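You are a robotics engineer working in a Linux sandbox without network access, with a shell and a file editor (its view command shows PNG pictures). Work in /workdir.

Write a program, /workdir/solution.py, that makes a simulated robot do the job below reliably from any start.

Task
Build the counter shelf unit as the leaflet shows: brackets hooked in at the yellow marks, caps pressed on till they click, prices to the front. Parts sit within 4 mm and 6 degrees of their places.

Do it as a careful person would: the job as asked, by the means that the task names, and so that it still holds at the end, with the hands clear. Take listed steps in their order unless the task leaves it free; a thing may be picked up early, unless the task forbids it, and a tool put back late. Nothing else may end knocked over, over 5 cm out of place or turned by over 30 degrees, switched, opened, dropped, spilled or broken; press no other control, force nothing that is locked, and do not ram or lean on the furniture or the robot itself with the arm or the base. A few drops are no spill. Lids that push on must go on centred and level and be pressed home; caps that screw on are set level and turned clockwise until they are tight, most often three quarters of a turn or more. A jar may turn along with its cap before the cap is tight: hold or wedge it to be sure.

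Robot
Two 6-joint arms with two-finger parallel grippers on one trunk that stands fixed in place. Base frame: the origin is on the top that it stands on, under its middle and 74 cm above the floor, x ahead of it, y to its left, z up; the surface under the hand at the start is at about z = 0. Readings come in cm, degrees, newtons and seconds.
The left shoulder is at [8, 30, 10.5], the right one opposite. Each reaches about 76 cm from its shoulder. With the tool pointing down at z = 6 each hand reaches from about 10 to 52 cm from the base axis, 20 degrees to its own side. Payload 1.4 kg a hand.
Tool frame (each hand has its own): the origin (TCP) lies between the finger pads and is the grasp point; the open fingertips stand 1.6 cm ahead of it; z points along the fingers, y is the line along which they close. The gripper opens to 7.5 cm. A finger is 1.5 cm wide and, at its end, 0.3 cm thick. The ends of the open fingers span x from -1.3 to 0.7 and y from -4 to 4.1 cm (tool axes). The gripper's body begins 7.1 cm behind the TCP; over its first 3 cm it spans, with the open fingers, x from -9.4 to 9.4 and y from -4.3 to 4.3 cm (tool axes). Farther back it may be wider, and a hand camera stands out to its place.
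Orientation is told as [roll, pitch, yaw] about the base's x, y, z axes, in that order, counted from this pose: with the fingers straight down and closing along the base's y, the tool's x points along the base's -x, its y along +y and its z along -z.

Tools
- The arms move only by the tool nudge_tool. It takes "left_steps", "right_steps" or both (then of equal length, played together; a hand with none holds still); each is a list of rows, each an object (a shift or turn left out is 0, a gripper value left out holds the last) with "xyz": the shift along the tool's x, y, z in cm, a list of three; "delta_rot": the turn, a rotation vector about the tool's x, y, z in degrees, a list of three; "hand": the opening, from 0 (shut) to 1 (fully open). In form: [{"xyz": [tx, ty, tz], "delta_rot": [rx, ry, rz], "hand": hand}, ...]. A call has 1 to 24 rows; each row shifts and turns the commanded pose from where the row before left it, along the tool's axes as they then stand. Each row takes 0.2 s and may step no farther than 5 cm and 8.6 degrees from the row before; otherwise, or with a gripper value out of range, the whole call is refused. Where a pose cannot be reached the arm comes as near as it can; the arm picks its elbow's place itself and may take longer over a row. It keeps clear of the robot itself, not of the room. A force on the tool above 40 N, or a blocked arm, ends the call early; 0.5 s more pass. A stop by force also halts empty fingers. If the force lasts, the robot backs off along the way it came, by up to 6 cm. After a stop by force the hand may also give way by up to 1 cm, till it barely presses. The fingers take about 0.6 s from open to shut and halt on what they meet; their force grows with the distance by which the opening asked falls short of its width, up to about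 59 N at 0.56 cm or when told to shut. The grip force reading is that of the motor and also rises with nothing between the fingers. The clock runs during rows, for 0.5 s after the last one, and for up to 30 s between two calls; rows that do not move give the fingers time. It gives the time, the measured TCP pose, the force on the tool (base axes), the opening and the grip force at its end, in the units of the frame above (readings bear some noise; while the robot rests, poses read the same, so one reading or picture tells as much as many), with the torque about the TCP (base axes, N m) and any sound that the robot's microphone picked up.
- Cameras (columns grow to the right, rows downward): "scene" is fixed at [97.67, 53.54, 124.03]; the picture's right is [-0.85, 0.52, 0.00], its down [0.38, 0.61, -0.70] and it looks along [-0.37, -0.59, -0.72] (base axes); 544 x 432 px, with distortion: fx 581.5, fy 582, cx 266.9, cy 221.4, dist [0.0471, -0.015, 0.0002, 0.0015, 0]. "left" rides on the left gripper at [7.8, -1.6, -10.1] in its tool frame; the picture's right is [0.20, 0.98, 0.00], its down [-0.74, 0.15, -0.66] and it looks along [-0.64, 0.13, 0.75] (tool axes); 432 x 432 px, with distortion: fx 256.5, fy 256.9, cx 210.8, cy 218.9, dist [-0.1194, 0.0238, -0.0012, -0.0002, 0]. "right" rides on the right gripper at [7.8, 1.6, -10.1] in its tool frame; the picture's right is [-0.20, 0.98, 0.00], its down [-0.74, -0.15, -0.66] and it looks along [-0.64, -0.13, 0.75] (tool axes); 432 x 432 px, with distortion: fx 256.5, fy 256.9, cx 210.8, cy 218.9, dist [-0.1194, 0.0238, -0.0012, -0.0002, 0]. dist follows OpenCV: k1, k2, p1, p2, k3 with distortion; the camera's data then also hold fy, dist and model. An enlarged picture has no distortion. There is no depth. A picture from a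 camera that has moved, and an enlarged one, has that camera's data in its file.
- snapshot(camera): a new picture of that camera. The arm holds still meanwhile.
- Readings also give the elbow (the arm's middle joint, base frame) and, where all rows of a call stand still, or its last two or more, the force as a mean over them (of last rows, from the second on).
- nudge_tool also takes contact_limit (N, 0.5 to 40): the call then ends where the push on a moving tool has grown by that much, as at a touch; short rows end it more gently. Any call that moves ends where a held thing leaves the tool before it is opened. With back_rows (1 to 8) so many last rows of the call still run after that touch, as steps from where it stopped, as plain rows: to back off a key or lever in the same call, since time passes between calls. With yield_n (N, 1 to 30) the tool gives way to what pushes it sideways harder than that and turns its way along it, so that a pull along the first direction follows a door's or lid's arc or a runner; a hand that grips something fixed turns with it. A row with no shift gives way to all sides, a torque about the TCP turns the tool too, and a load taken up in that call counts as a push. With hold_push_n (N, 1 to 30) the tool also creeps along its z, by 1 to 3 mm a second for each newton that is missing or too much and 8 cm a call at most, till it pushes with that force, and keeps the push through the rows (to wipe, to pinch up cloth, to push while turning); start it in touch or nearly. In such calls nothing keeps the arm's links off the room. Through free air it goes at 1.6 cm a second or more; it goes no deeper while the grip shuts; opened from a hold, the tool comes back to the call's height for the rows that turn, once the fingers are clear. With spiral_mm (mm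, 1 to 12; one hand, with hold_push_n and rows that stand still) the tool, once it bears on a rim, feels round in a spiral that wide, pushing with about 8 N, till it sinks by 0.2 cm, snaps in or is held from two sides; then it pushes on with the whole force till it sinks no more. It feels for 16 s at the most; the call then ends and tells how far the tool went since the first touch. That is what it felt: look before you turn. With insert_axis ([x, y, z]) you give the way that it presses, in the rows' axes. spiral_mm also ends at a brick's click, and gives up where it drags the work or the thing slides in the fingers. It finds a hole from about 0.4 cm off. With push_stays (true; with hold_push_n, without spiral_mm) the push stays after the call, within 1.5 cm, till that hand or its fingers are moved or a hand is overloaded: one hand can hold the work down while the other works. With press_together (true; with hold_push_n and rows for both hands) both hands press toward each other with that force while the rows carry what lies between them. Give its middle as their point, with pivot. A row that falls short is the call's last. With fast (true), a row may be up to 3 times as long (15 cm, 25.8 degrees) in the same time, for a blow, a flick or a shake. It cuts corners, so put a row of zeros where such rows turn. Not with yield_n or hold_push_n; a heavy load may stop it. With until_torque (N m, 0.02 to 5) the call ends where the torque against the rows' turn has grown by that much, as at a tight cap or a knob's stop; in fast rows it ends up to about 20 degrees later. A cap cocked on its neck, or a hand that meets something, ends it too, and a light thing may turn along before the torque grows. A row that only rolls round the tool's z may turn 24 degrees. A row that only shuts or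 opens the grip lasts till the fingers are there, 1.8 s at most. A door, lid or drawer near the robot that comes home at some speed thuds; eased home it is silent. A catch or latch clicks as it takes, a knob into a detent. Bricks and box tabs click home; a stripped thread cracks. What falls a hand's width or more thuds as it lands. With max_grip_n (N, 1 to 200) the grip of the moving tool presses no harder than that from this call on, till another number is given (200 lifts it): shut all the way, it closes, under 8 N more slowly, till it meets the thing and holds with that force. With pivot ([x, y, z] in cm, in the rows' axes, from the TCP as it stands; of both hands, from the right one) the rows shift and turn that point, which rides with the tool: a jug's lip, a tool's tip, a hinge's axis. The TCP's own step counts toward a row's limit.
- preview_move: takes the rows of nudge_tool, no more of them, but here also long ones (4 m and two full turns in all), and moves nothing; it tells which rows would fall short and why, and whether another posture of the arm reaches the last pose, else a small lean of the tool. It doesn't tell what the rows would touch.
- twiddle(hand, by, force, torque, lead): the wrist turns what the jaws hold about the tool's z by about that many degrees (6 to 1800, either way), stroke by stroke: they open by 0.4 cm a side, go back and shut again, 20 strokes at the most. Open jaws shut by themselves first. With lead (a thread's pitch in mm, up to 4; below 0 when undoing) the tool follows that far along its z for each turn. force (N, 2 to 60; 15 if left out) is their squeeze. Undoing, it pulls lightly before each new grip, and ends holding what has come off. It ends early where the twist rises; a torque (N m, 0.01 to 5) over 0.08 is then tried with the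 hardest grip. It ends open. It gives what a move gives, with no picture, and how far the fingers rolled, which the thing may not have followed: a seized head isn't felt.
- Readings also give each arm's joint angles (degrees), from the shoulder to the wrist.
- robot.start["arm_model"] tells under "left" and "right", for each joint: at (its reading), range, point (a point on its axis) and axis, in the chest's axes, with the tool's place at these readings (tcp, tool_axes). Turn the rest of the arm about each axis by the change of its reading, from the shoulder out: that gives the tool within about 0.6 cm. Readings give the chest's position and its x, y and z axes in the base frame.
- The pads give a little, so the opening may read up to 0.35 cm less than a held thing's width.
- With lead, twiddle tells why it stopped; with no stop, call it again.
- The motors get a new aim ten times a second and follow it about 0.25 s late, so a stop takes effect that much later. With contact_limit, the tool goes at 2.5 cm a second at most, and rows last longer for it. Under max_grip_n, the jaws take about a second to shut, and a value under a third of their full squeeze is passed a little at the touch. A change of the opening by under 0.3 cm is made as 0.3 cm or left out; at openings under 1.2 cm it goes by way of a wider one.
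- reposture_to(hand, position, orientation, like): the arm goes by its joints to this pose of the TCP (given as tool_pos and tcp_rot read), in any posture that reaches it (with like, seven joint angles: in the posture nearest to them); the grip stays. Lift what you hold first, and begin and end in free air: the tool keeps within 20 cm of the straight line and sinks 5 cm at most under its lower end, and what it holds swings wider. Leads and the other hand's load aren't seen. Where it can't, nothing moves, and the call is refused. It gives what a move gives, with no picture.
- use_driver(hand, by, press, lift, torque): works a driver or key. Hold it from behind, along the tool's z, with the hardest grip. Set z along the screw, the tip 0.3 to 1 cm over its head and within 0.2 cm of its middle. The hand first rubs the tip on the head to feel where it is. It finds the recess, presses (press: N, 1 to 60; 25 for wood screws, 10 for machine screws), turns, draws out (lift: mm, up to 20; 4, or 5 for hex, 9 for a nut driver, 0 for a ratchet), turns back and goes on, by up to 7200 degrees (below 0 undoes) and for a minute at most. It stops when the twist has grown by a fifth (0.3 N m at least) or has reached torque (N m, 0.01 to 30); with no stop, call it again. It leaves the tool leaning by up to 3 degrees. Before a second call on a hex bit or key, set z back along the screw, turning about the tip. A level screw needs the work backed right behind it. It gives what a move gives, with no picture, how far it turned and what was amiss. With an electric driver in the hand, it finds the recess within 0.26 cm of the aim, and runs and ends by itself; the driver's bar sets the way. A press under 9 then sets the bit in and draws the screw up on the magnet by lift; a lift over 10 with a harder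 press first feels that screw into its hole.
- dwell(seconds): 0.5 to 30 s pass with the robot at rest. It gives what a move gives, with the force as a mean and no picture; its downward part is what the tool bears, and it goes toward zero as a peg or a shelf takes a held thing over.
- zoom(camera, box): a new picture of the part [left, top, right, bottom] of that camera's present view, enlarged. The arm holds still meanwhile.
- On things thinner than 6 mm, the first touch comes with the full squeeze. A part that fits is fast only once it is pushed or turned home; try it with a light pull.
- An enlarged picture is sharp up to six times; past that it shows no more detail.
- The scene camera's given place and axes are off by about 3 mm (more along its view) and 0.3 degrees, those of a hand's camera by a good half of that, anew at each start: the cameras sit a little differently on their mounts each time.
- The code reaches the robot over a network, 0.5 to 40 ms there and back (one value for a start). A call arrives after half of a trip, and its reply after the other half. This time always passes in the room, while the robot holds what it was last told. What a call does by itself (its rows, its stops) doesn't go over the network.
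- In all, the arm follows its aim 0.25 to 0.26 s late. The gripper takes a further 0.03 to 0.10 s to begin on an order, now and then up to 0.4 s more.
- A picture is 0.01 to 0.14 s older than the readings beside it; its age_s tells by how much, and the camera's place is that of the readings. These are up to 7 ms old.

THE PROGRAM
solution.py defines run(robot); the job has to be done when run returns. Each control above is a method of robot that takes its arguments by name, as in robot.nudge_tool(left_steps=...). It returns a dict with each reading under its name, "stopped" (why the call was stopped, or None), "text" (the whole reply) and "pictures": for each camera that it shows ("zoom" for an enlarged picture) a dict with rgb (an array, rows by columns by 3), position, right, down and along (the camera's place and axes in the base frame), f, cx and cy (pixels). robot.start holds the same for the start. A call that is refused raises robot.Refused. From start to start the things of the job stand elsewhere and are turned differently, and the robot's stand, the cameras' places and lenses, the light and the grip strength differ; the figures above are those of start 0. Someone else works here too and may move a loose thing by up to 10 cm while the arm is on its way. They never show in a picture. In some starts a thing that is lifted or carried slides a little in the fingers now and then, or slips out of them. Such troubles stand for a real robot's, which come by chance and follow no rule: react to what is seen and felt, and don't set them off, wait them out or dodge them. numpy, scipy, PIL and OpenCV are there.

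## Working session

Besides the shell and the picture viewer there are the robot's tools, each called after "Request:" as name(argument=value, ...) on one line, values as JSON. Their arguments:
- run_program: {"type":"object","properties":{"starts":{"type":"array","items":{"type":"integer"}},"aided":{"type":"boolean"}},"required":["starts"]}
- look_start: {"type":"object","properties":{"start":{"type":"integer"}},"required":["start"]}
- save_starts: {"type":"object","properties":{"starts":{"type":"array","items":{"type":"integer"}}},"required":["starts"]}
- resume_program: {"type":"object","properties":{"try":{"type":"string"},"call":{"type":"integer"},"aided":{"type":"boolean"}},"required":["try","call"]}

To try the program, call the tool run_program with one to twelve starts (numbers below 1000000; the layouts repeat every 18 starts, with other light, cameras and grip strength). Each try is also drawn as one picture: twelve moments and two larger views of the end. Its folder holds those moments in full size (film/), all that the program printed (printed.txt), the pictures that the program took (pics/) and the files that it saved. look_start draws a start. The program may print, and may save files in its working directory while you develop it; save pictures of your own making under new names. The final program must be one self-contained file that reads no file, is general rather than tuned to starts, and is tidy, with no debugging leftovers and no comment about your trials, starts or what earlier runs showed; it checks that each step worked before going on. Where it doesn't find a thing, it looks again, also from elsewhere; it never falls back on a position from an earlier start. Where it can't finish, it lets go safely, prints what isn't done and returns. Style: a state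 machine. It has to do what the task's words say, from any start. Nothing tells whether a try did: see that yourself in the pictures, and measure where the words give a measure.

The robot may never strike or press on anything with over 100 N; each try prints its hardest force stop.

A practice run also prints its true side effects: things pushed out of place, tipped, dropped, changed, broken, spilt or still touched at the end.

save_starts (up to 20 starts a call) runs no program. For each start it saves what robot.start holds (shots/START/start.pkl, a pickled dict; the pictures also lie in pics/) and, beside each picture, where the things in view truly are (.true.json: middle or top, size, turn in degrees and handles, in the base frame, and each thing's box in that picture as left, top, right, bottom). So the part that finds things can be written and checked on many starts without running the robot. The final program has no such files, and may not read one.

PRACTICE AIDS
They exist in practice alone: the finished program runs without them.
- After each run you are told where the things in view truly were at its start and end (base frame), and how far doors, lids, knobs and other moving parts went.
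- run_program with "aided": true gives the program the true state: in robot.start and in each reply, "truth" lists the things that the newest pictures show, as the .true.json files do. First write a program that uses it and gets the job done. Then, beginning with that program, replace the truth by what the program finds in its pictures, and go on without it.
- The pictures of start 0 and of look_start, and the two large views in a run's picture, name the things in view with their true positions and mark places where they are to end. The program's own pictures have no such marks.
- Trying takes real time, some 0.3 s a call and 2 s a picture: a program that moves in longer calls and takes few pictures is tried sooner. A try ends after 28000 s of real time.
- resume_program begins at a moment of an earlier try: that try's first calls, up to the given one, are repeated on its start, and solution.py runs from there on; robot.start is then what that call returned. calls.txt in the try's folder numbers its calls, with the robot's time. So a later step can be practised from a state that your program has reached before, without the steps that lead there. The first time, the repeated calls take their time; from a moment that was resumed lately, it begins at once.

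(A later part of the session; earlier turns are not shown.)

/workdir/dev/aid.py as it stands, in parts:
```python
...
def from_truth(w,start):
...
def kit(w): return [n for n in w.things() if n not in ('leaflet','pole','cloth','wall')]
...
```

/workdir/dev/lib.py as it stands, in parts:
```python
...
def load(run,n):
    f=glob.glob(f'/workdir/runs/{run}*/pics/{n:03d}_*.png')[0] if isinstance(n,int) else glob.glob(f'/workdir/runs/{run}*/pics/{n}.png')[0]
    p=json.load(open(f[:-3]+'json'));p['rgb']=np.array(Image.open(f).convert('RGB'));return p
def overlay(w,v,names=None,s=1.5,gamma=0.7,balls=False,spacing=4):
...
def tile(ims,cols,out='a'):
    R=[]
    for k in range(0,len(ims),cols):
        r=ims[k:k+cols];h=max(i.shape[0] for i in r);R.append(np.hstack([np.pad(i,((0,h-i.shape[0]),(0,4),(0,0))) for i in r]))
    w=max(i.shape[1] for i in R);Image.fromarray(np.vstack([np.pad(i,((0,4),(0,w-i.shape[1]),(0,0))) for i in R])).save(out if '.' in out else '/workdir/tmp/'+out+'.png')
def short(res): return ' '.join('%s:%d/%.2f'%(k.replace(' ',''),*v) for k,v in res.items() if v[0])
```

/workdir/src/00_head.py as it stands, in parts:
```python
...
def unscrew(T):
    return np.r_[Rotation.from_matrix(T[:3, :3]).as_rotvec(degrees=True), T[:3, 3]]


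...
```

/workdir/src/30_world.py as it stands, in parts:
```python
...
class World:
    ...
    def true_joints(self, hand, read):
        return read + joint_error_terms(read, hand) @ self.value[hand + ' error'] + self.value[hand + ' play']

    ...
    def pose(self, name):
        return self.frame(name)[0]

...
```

Request:
run_program(starts=[2,5,9,3])

```text
start 2: the program ran to its end; ended at 405 s after 297 calls; force stops 0; side effects: none; picture: runs/009_start2/film.png
truly, at the start (base frame, cm): shelf unit base middle [27.8, -26.5, 2.6], turned 90.0 degrees; slotted upright middle [38.5, 8.2, 13.9], turned 90.0 degrees; slotted upright middle [28.5, 8.2, 13.9], turned 90.0 degrees; back panel middle [36.5, -8.9, 3.9], turned 180.0 degrees; back panel middle [36.5, -5.6, 3.9], turned 180.0 degrees; back panel middle [36.5, -2.3, 3.9], turned 180.0 degrees; shelf bracket middle [45.9, -38.2, 3.5], turned 90.0 degrees; shelf bracket middle [45.9, -34.0, 3.5], turned 90.0 degrees; small shelf middle [35.7, -61.7, 2.3], turned -180.0 degrees; price rail middle [36.5, 1.0, 1.7], turned -180.0 degrees; shelf bracket middle [45.9, -29.8, 3.5], turned 90.0 degrees; shelf bracket middle [45.9, -25.6, 3.5], turned 90.0 degrees; small shelf middle [35.7, -49.3, 2.3], turned -180.0 degrees; price rail middle [36.5, 4.2, 1.7], turned -180.0 degrees; post cap middle [47.9, -20.0, 1.3], turned 90.0 degrees; post cap middle [43.9, -15.5, 1.3], turned 90.0 degrees
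truly, at the end (base frame, cm): shelf unit base middle [27.8, -26.5, 2.6], turned 90.0 degrees; slotted upright middle [38.5, 8.2, 13.9], turned 90.0 degrees; slotted upright middle [28.5, 8.2, 13.9], turned 90.0 degrees; back panel middle [36.5, -8.9, 3.9], turned 180.0 degrees; back panel middle [36.5, -5.6, 3.9], turned 180.0 degrees; back panel middle [36.5, -2.3, 3.9], turned 180.0 degrees; shelf bracket middle [45.9, -38.2, 3.5], turned 90.0 degrees; shelf bracket middle [45.9, -34.0, 3.5], turned 90.0 degrees; small shelf middle [35.7, -61.7, 2.3], turned -180.0 degrees; price rail middle [36.5, 1.0, 1.7], turned 180.0 degrees; shelf bracket middle [45.9, -29.8, 3.5], turned 90.0 degrees; shelf bracket middle [45.9, -25.6, 3.5], turned 90.0 degrees; small shelf middle [35.7, -49.3, 2.3], turned -180.0 degrees; price rail middle [36.5, 4.2, 1.7], turned 180.0 degrees; post cap middle [47.9, -20.0, 1.3], turned 90.0 degrees; post cap middle [42.1, -20.8, 1.3], turned 87.0 degrees
right shelf 2 2 0.1 2.5 [ 0.42 -0.37 -0.32  0.33 -0.07 -0.25]
right cap 2 2 0.1 2.2 [ 0.13  0.43  0.74 -0.58 -0.21 -0.09]
right board 2 0.1 3.8 [ 0.37 -0.07 -0.8   0.55 -0.51 -0.26]
right upright 1 2 0.1 5.1 [-0.32  1.38 -2.15  0.34  0.57 -0.4 ]
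right bracket 1 2 0.0 2.3 [-0.16  0.38 -0.43 -0.95 -0.41 -0.08]
right cap 1 2 0.1 5.8 [-0.71 -0.57  0.64  0.66  0.19  0.06]
left bracket 2 8 0.4 3.3 [ 0.38 -0.12 -0.53  0.11 -0.42  0.37]
left rail 2 11 0.5 3.3 [ 0.49  0.16 -0.39 -0.47  0.64  0.29]
left upright 2 2 0.1 1.6 [ 0.27  0.18 -0.41  0.32  0.77 -0.76]
left bracket 3 6 1.0 3.6 [-0.02 -0.28 -0.35  0.77 -0.3   0.74]
left bracket 1 2 0.1 2.4 [-0.31  1.03 -0.82  0.62  0.5  -0.6 ]
left shelf 2 2 0.1 1.4 [ 0.14 -1.17  1.58 -0.23 -0.52 -0.3 ]

start 5: the program ran to its end; ended at 381 s after 290 calls; force stops 0; side effects: none; picture: runs/009_start5/film.png
truly, at the start (base frame, cm): shelf unit base middle [22.8, -41.5, 2.6], turned 90.0 degrees; slotted upright middle [32.9, -6.6, 13.9], turned 90.0 degrees; slotted upright middle [22.9, -6.5, 13.9], turned 90.0 degrees; back panel middle [30.8, -23.6, 3.9], turned 180.0 degrees; back panel middle [30.8, -20.3, 3.9], turned 180.0 degrees; back panel middle [30.8, -17.0, 3.9], turned 180.0 degrees; shelf bracket middle [41.2, -52.7, 3.5], turned 87.0 degrees; shelf bracket middle [41.4, -48.6, 3.5], turned 87.0 degrees; small shelf middle [31.5, -76.7, 2.3], turned 180.0 degrees; price rail middle [30.8, -13.7, 1.7], turned 180.0 degrees; shelf bracket middle [41.6, -44.4, 3.5], turned 87.0 degrees; shelf bracket middle [41.9, -40.2, 3.5], turned 87.0 degrees; small shelf middle [31.5, -64.3, 2.3], turned -180.0 degrees; price rail middle [30.8, -10.5, 1.7], turned 180.0 degrees; post cap middle [44.8, -35.7, 1.3], turned -141.0 degrees; post cap middle [40.4, -30.0, 1.3], turned 87.0 degrees
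truly, at the end (base frame, cm): shelf unit base middle [22.8, -41.5, 2.6], turned 90.0 degrees; slotted upright middle [32.9, -6.6, 13.9], turned 90.0 degrees; slotted upright middle [22.9, -6.5, 13.9], turned 90.0 degrees; back panel middle [30.8, -23.6, 3.9], turned 180.0 degrees; back panel middle [30.8, -20.3, 3.9], turned 180.0 degrees; back panel middle [30.8, -17.0, 3.9], turned 180.0 degrees; shelf bracket middle [41.2, -52.7, 3.5], turned 87.0 degrees; shelf bracket middle [41.4, -48.6, 3.5], turned 87.0 degrees; small shelf middle [31.5, -76.7, 2.3], turned 180.0 degrees; price rail middle [30.8, -13.7, 1.7], turned 180.0 degrees; shelf bracket middle [41.6, -44.4, 3.5], turned 87.0 degrees; shelf bracket middle [41.9, -40.2, 3.5], turned 87.0 degrees; small shelf middle [37.7, -63.8, 2.3], turned 173.0 degrees; price rail middle [30.8, -10.5, 1.7], turned 180.0 degrees; post cap middle [44.8, -35.7, 1.3], turned -141.0 degrees; post cap middle [40.4, -30.0, 1.3], turned 87.0 degrees
right bracket 3 2 0.1 2.5 [ 0.58  0.16 -0.42 -0.61 -0.35  0.85]
right shelf 2 2 0.1 2.3 [ 0.19 -0.91 -0.04  0.35 -0.88 -0.54]
right shelf 2 2 0.1 2.0 [ 0.17 -0.96  0.82 -0.53  0.38 -0.36]
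right board 2 0.1 2.3 [ 0.02 -1.17  1.1  -0.76 -0.99 -0.6 ]
right cap 2 2 0.1 3.6 [ 0.06  0.01 -0.08  0.44  0.61  0.41]
right panel 3 2 0.1 1.9 [ 0.67 -0.02  0.59 -0.13  0.87  0.94]
left cap 1 2 0.1 3.3 [ 0.11 -0.67 -0.47  0.63 -0.79  0.52]
left rail 1 2 0.1 1.6 [-0.24  1.28 -0.78  0.16  0.44  0.02]
left rail 1 10 0.5 4.5 [ 0.17 -0.79  0.35 -0.21  0.53  0.27]
left cap 1 12 0.3 2.7 [-0.28 -1.03  0.51  0.27 -0.12  0.51]
left rail 1 13 0.6 4.0 [ 0.12 -0.87 -0.43  0.2  -0.64 -0.7 ]
left rail 1 2 0.1 2.3 [-0.2  -0.67  0.74 -0.38 -0.56  0.36]

start 9: the program crashed; ended at 7 s after 12 calls; force stops 0; side effects: none; picture: runs/009_start9/film.png
truly, at the start (base frame, cm): shelf unit base middle [27.8, -21.5, 2.6], turned 90.0 degrees; slotted upright middle [38.5, 13.2, 13.9], turned 90.0 degrees; slotted upright middle [28.5, 13.2, 13.9], turned 90.0 degrees; back panel middle [36.5, -3.9, 3.9], turned 180.0 degrees; back panel middle [36.5, -0.6, 3.9], turned 180.0 degrees; back panel middle [36.5, 2.7, 3.9], turned 180.0 degrees; shelf bracket middle [45.9, -33.2, 3.5], turned 90.0 degrees; shelf bracket middle [45.9, -29.0, 3.5], turned 90.0 degrees; small shelf middle [36.5, -56.7, 2.3], turned 180.0 degrees; price rail middle [36.5, 6.0, 1.7], turned -180.0 degrees; shelf bracket middle [45.9, -24.8, 3.5], turned 90.0 degrees; shelf bracket middle [45.9, -20.6, 3.5], turned 90.0 degrees; small shelf middle [36.5, -44.3, 2.3], turned -180.0 degrees; price rail middle [36.5, 9.2, 1.7], turned -180.0 degrees; post cap middle [41.4, -15.5, 1.3], turned -101.0 degrees; post cap middle [43.9, -10.5, 1.3], turned 90.0 degrees
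truly, at the end (base frame, cm): shelf unit base middle [27.8, -21.5, 2.6], turned 90.0 degrees; slotted upright middle [38.5, 13.2, 13.9], turned 90.0 degrees; slotted upright middle [28.5, 13.2, 13.9], turned 90.0 degrees; back panel middle [36.5, -3.9, 3.9], turned 180.0 degrees; back panel middle [36.5, -0.6, 3.9], turned 180.0 degrees; back panel middle [36.5, 2.7, 3.9], turned 180.0 degrees; shelf bracket middle [45.9, -33.2, 3.5], turned 90.0 degrees; shelf bracket middle [45.9, -29.0, 3.5], turned 90.0 degrees; small shelf middle [36.5, -56.7, 2.3], turned 180.0 degrees; price rail middle [36.5, 6.0, 1.7], turned -180.0 degrees; shelf bracket middle [45.9, -24.8, 3.5], turned 90.0 degrees; shelf bracket middle [45.9, -20.6, 3.5], turned 90.0 degrees; small shelf middle [36.5, -44.3, 2.3], turned -180.0 degrees; price rail middle [36.5, 9.2, 1.7], turned -180.0 degrees; post cap middle [41.4, -15.5, 1.3], turned -101.0 degrees; post cap middle [43.9, -10.5, 1.3], turned 90.0 degrees
Traceback (most recent call last):
  File "solution.py", line 23, in run
    try: rig.follow(h,path)
         ~~~~~~~~~~^^^^^^^^
  File "/workdir/src/60_motion.py", line 62, in follow
    fine = np.concatenate([np.linspace(a, b, int(np.abs(b - a).max() * 2) + 2) for a, b in zip(path, path[1:])])
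ValueError: need at least one array to concatenate

start 3: the program ran to its end; ended at 382 s after 289 calls; force stops 0; side effects: none; picture: runs/009_start3/film.png
truly, at the start (base frame, cm): shelf unit base middle [22.8, -41.5, 2.6], turned 90.0 degrees; slotted upright middle [33.5, -6.8, 13.9], turned 90.0 degrees; slotted upright middle [23.5, -6.8, 13.9], turned 90.0 degrees; back panel middle [31.5, -23.9, 3.9], turned 180.0 degrees; back panel middle [31.5, -20.6, 3.9], turned 180.0 degrees; back panel middle [31.5, -17.3, 3.9], turned 180.0 degrees; shelf bracket middle [40.9, -53.2, 3.5], turned 90.0 degrees; shelf bracket middle [40.9, -49.0, 3.5], turned 90.0 degrees; small shelf middle [31.5, -76.7, 2.3], turned 180.0 degrees; price rail middle [31.5, -14.0, 1.7], turned -180.0 degrees; shelf bracket middle [40.9, -44.8, 3.5], turned 90.0 degrees; shelf bracket middle [40.9, -40.6, 3.5], turned 90.0 degrees; small shelf middle [31.5, -64.3, 2.3], turned -180.0 degrees; price rail middle [31.5, -10.8, 1.7], turned -180.0 degrees; post cap middle [34.8, -35.4, 1.3], turned -147.0 degrees; post cap middle [40.7, -29.4, 1.3], turned 137.0 degrees
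truly, at the end (base frame, cm): shelf unit base middle [22.8, -41.5, 2.6], turned 90.0 degrees; slotted upright middle [33.5, -6.8, 13.9], turned 90.0 degrees; slotted upright middle [23.5, -6.8, 13.9], turned 90.0 degrees; back panel middle [31.5, -23.9, 3.9], turned -180.0 degrees; back panel middle [31.5, -20.6, 3.9], turned -180.0 degrees; back panel middle [31.5, -17.3, 3.9], turned -180.0 degrees; shelf bracket middle [40.9, -53.2, 3.5], turned 90.0 degrees; shelf bracket middle [40.9, -48.9, 3.5], turned 88.0 degrees; small shelf middle [31.5, -76.6, 2.3], turned -179.0 degrees; price rail middle [31.5, -14.0, 1.7], turned -180.0 degrees; shelf bracket middle [40.9, -44.8, 3.5], turned 90.0 degrees; shelf bracket middle [40.9, -40.6, 3.5], turned 90.0 degrees; small shelf middle [31.5, -64.3, 2.3], turned -180.0 degrees; price rail middle [31.5, -10.8, 1.7], turned -180.0 degrees; post cap middle [34.8, -35.4, 1.3], turned -147.0 degrees; post cap middle [40.7, -29.4, 1.3], turned 137.0 degrees
right shelf 2 2 0.1 3.6 [-0.   -0.61  0.19 -0.11 -0.45  0.21]
right upright 2 2 0.1 4.3 [-0.08  0.26 -0.61  0.36  0.76 -0.08]
right cap 2 2 0.0 2.6 [-1.05  0.05 -0.43 -0.9  -0.78 -1.12]
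right upright 2 2 0.1 4.2 [-0.05 -0.14 -0.37  1.01 -0.29  0.71]
right cap 2 11 0.7 4.9 [-0.18 -0.06 -0.47  0.22 -0.36 -0.8 ]
right shelf 1 2 0.1 3.0 [ 0.62 -0.87  0.43  0.16 -0.43 -0.12]
left rack 8 0.5 5.3 [-0.03 -1.68  2.43 -1.68  0.27 -0.61]
left base 12 0.6 3.8 [ 0.28  0.62  0.02 -0.76  0.58  0.59]
left cap 1 9 0.5 4.5 [-0.26 -0.89  0.76 -0.03  0.5  -0.3 ]
left rail 1 10 0.7 4.4 [-0.28  0.42 -0.54  0.08 -1.    0.47]
left cap 1 6 1.0 4.3 [ 0.17 -0.74 -0.18 -0.39  0.41  0.17]
left upright 1 10 0.4 2.5 [-0.25  0.67 -1.08  0.28 -0.46 -0.39]
```

```bash
df -h /workdir | tail -1
```

```text
/dev/vda        252G  1.8G   80G   3% /
```

```bash
cd /workdir/dev && cat > track.py <<'E'
import sys
from aid import *
run=sys.argv[1]
st,log=pickle.load(open(f'/workdir/runs/{run}/log.pkl','rb'))
s=pickle.load(open(f'/workdir/shots/{st}/start.pkl','rb'))
rig=Rig(type('R',(),{'start':s}));w=rig.world;from_truth(w,st)
for e in log: e['v'].image=cv2.GaussianBlur(e['v'].rgb.astype(np.float32),(0,0),0.7)
w.joints=log[0]['q'];names=[n for n in kit(w) if n[:3] not in('cap','she') or n=='shelf 2']
print(short(fit(w,[e['v'] for e in log[:8]],kit(w))))
out=[];ims=[]
for k in range(8,len(log),2):
    e=log[k];h=e['v'].camera.split()[0];w.joints=e['q'];w.put(h+' play',np.zeros(6),PLAY*1.5);T0=w.pose(h+' camera');t=time.time()
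    r=fit(w,[e['v']],names,starts=48);n=sum(v[0] for v in r.values());a=sum(v[0]*v[1] for v in r.values())/max(n,1)
    r=fit(w,[log[k+1]['v']],names);n2=sum(v[0] for v in r.values());a2=sum(v[0]*v[1] for v in r.values())/max(n2,1)
    print(k,h[0],n,'%.2f'%a,n2,'%.2f'%a2,unscrew(inv(T0)@w.pose(h+' camera')),w.true_joints(h,w.joints[h])-w.joints[h],'%.1f'%(time.time()-t))
    out.append((k,a,copy.deepcopy(w)))
    if k<20: ims+=[overlay(w,e['v'],names,1.1),overlay(w,log[k+1]['v'],names,1.1)]
for h in SIDE: print(w.value[h+' error'],unscrew(inv(HAND_CAMERA[h])@w.value[h+' camera']))
tile(ims,4);pickle.dump(out,open(f'/workdir/runs/{run}/track.pkl','wb'))
E
python track.py 009_start2
```

```text
base:853/1.00 rack:697/0.84 tray:434/0.78 upright1:1517/0.82 upright2:975/0.87 panel1:522/0.99 panel2:651/1.00 panel3:687/0.99 rail1:353/0.99 rail2:140/1.00 bracket1:224/0.95 bracket2:212/0.96 bracket3:227/0.96 bracket4:246/0.96 shelf1:870/0.85 shelf2:621/0.87 board:340/1.00 cap1:75/0.99 cap2:53/1.00
8 r 196 0.94 167 0.71 [-0.17 -1.22 -2.58  0.21 -1.11  0.22] [ 1.82  1.91 -1.72  2.21  2.75  0.33] 0.1
10 r 628 0.91 205 0.42 [ 1.37  0.37  0.3  -0.77  0.3  -0.04] [ 0.78  0.24 -0.86  2.28  0.53 -0.62] 0.2
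12 r 184 0.87 237 0.95 [ 1.16  0.29 -0.35 -0.1   0.38  0.16] [ 0.99  1.02 -1.07  2.19  0.17 -1.05] 0.1
14 r 572 0.86 351 0.89 [ 0.7   0.96  0.35  0.24  0.81 -0.29] [ 0.28 -0.22 -0.58  1.78  0.94 -1.24] 0.2
16 r 681 0.90 601 0.84 [ 0.48  0.48  0.11 -0.06 -0.23 -0.56] [ 1.16  0.24 -1.32  1.8   1.04 -0.75] 0.2
18 r 605 0.77 271 0.69 [-1.5  -0.75  0.62  0.56 -0.69 -0.45] [-0.73  0.38 -0.95  1.84 -0.77 -1.55] 0.2
20 r 641 0.89 367 0.85 [0.14 0.13 0.16 0.15 0.27 0.06] [-0.22  0.95 -1.05  0.83  0.05 -1.68] 0.2
22 r 619 0.89 884 0.87 [ 0.49 -0.02  0.07  0.01  0.16 -0.04] [-0.11  0.61 -1.19  1.77 -0.01 -1.52] 0.2
24 r 578 0.90 640 0.77 [ 0.28  0.02  0.43  0.    0.07 -0.17] [-0.18  0.48 -0.91  1.77 -0.24 -1.4 ] 0.2
26 r 368 0.83 199 0.95 [0.42 0.24 0.25 0.4  0.08 0.04] [ 0.31  1.61 -1.13  1.7   0.32 -0.59] 0.2
28 r 923 0.84 229 0.62 [-0.33 -0.56 -0.05  0.38  0.08  0.1 ] [ 0.3   0.07 -0.2   1.36  0.22 -0.97] 0.2
30 r 479 0.88 427 0.93 [-0.21  0.32  0.14  0.03  0.19  0.07] [ 0.22  0.73 -1.28  1.85  0.11 -1.34] 0.2
32 r 294 0.79 366 0.46 [-0.72  0.04  1.21 -0.52  0.55  0.02] [-0.89  0.27 -0.99  1.44 -0.88 -1.24] 0.2
34 r 571 0.91 589 0.85 [ 0.44 -0.07 -0.08 -0.13 -0.04 -0.16] [ 0.37  0.48 -0.63  1.74  0.12 -1.06] 0.2
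36 r 519 0.90 884 0.83 [-0.09  0.1   0.2  -0.21 -0.16  0.08] [ 0.04 -0.26 -0.07  1.17  0.32 -1.27] 0.2
38 r 547 0.95 247 0.91 [-1.38 -0.14  0.01 -0.45  0.05 -0.26] [-0.84  0.28 -0.14  0.38 -0.92 -1.23] 0.2
40 r 408 0.79 368 0.86 [ 1.08  0.09 -0.76  0.02 -0.47  0.32] [-0.21  1.79  0.   -0.26  1.18 -2.06] 0.2
42 r 661 0.85 650 0.86 [-0.04  0.26 -0.15  0.02 -0.01 -0.06] [ 0.17  0.65 -0.54  1.23  0.19 -1.42] 0.2
44 r 350 0.88 293 0.70 [-0.37 -0.08 -0.11 -0.09  0.27 -0.03] [-0.3   0.51 -0.99  1.51 -0.   -1.6 ] 0.2
46 r 474 0.84 494 0.89 [-0.03  0.03 -0.25 -0.01  0.23  0.03] [-0.29  0.95 -1.25  1.75 -0.1  -1.99] 0.2
48 r 702 0.87 436 0.84 [ 0.54 -0.51 -0.32  0.3   0.01 -0.13] [ 0.07 -0.28  0.11  0.87  0.5  -1.06] 0.2
50 r 375 0.83 392 0.83 [-0.23 -0.07 -0.26 -0.02  0.27 -0.1 ] [-0.2   0.56 -1.    1.47  0.01 -1.55] 0.2
52 r 734 0.81 480 0.55 [ 0.1  -0.46 -0.7  -0.1  -0.04 -0.07] [ 0.06  0.28 -0.29  1.32  0.76 -1.61] 0.2
54 r 379 0.95 324 1.00 [ 0.69  0.41  0.22 -0.12  0.01 -0.24] [ 0.12 -0.14 -0.11  1.   -0.47 -1.51] 0.1
56 r 661 0.87 256 0.78 [-0.23 -0.01  0.51 -0.16  0.01 -0.16] [-0.41  0.64 -1.16  1.67 -0.22 -1.46] 0.2
58 r 799 0.90 408 0.89 [-0.51  0.04 -0.37 -0.13  0.01 -0.02] [ 0.2   0.38 -0.66  1.78  0.68 -1.42] 0.2
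60 r 577 0.88 913 0.82 [-0.34  0.58  0.13  0.02  0.01 -0.02] [ 0.09  0.09 -0.22  0.96 -0.28 -1.85] 0.2
62 r 544 0.88 274 0.96 [-0.76 -0.03 -0.42 -0.06 -0.28  0.01] [ 0.46  0.82 -1.01  1.89  0.82 -1.36] 0.2
64 r 644 0.83 461 0.75 [ 0.78  0.22  0.13  0.15 -0.01 -0.16] [-0.03  0.23 -0.13  1.44  0.71 -1.57] 0.2
66 r 428 0.87 208 0.76 [ 0.16  0.01  0.54  0.01 -0.11  0.03] [ 0.03  0.39 -0.06  0.77 -0.36 -1.06] 0.2
68 r 665 0.91 546 0.89 [-0.6  -0.58 -0.33 -0.04 -0.29 -0.02] [-0.29 -0.52  0.51  0.36  0.21 -1.16] 0.2
70 r 549 0.91 174 0.82 [ 0.12  0.66  0.27 -0.    0.13 -0.12] [ 0.15  0.12 -0.4   1.12 -0.37 -1.92] 0.2
72 r 765 0.90 852 0.85 [-0.29  0.01  0.09 -0.    0.12 -0.08] [-0.17  0.39 -0.92  1.65 -0.34 -1.56] 0.2
74 r 459 0.85 256 0.92 [0.07 0.05 0.03 0.23 0.02 0.07] [ 0.01  0.46 -0.04  1.05  0.09 -1.14] 0.2
76 r 926 0.89 364 0.92 [-0.34  0.08 -0.06 -0.   -0.   -0.05] [-0.09  0.44 -0.75  1.66  0.27 -1.71] 0.2
78 r 296 0.96 505 0.97 [ 0.29 -0.01 -0.44  0.02 -0.   -0.1 ] [ 0.13  0.43 -0.23  1.39  0.52 -1.54] 0.2
80 r 550 0.95 237 0.79 [ 0.34 -0.04 -0.27 -0.16  0.05 -0.18] [ 0.28  0.29 -0.31  1.42 -0.08 -1.3 ] 0.2
82 r 442 0.85 333 0.76 [ 0.55 -0.66 -0.02  0.07  0.1   0.05] [ 0.17  0.53 -0.1   0.73  0.76 -0.94] 0.2
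84 r 113 0.97 169 0.80 [ 1.02  0.2   0.44  0.15 -0.03 -0.49] [ 0.4   0.31 -0.26  1.7  -0.75 -0.72] 0.1
86 r 672 0.87 581 0.82 [ 0.11  0.21  0.19 -0.12  0.01 -0.03] [-0.25  0.51 -0.68  1.55 -0.16 -1.59] 0.2
88 r 680 0.88 352 0.82 [-0.3   0.35  0.2  -0.13 -0.05 -0.04] [-0.31  0.73 -0.89  1.75 -0.46 -1.93] 0.2
90 r 704 0.85 256 0.60 [-0.82  0.13 -0.29 -0.36 -0.05  0.08] [-0.08 -0.38  0.31  1.09  0.73 -1.77] 0.2
92 r 550 0.89 550 0.87 [-0.27  0.07 -0.09 -0.07  0.21 -0.06] [-0.14  0.57 -0.84  1.66 -0.26 -1.62] 0.2
94 r 626 0.89 393 0.89 [-0.56  0.01  0.25  0.05  0.08  0.01] [-0.05  0.4  -0.57  1.49 -0.59 -1.3 ] 0.2
96 l 524 0.92 463 0.93 [ 0.94 -1.93  1.79  0.67  0.17 -0.26] [ 0.1  -0.27  0.42  0.11  1.02  2.7 ] 0.2
98 l 586 0.87 369 0.53 [-0.81  1.37  1.16 -0.59  0.42  0.64] [-0.72 -2.34  1.66 -0.53  1.26  2.08] 0.2
100 l 751 0.91 867 0.92 [-0.73 -1.68 -0.29  0.82 -0.25 -0.45] [-0.19  0.8  -0.59  1.9   1.76  0.77] 0.2
102 l 562 0.93 699 0.81 [ 0.   -0.06  1.02  0.1  -0.25 -0.13] [-0.63 -0.05  1.19 -0.48  0.47  2.43] 0.2
104 l 628 0.93 791 0.74 [-0.13 -0.36  0.9   0.36 -0.22 -0.17] [ 0.03  0.09  0.82 -0.73  1.31  3.21] 0.2
106 l 226 0.95 168 0.80 [ 0.21 -0.32  0.2   0.01 -0.42 -0.66] [ 0.44  0.56  0.37 -0.43  1.21  3.12] 0.1
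108 l 751 0.92 574 0.56 [-1.81 -3.05  0.72  0.11 -0.26 -0.53] [ 0.07 -1.79  0.57 -0.12  1.28  2.68] 0.2
110 l 771 0.88 430 0.77 [-0.26  0.46 -0.46  0.05 -0.44  0.03] [ 0.41 -0.29  0.8  -0.55  1.6   2.98] 0.2
112 l 452 0.94 582 0.90 [-0.06 -0.09  0.25 -0.29  0.05 -0.07] [-0.44 -0.91  0.84 -0.21  0.74  2.39] 0.2
114 l 583 0.82 624 0.87 [ 0.16 -0.09  0.32 -0.01 -0.03 -0.07] [ 0.11 -0.89  0.84 -0.39  1.19  3.06] 0.2
116 l 670 0.89 774 0.91 [-0.31  0.06  0.2   0.08 -0.24  0.01] [ 0.23  0.01  0.8  -0.73  1.68  3.  ] 0.2
118 l 519 0.97 802 0.89 [ 0.14 -0.08  0.29 -0.06 -0.18 -0.07] [-0.18 -0.26  1.19 -0.51  0.86  2.9 ] 0.2
120 l 594 0.93 843 0.75 [ 0.11  0.34  0.37 -0.02 -0.12  0.08] [ 0.01  0.53 -0.25  0.43  1.39  2.74] 0.2
122 l 563 0.92 499 0.82 [-0.11 -0.27  0.06  0.06 -0.22  0.07] [ 0.19  0.55 -0.21  0.1   1.49  3.1 ] 0.2
124 l 708 0.89 292 0.79 [ 0.32  0.09  0.5   0.07 -0.35 -0.08] [-0.13  0.46  0.21  0.09  1.35  2.72] 0.2
126 l 271 0.87 351 0.86 [-0.04  0.39  0.58  0.18  0.02  0.06] [-0.01  0.05  0.46 -0.68  1.01  2.68] 0.1
128 l 581 0.95 818 0.86 [ 0.29 -0.09  0.33 -0.13 -0.28 -0.15] [-0.43 -0.03  0.65 -0.14  0.87  2.81] 0.2
130 l 596 0.88 600 0.86 [ 0.78  0.16  0.2   0.16 -0.14 -0.15] [ 0.09 -0.07  0.37  0.22  1.47  2.97] 0.2
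132 l 875 0.80 264 0.80 [ 0.49  0.3   0.05 -0.09 -0.05 -0.11] [0.01 0.28 0.   0.18 1.94 2.6 ] 0.2
134 l 561 0.91 458 0.93 [-0.35  0.13 -0.38  0.2  -0.65  0.02] [ 0.83  0.31 -0.29  0.12  2.46  3.01] 0.2
136 l 932 0.89 568 0.73 [ 0.56 -0.18  0.38 -0.07 -0.   -0.17] [-0.45 -0.07  0.06  0.64  1.11  2.67] 0.2
138 l 807 0.87 425 0.76 [ 0.21  0.41 -0.03 -0.11 -0.07 -0.06] [-0.06  0.21  0.29  0.36  1.43  2.26] 0.2
[-0.23  0.08 -1.19  0.96  0.05 -1.32  0.05  0.12  0.16  0.19 -0.    0.21 -0.08  0.23 -0.11  0.  ] [ 0.16 -0.04 -0.12 -0.02 -0.17  0.09]
[ 0.04 -1.1   1.44  0.21  1.37  2.8   0.05 -0.22 -0.07  0.26  0.    0.78  0.1  -0.03  0.15 -0.  ] [-0.28 -0.19 -0.12 -0.07  0.09  0.1 ]
```

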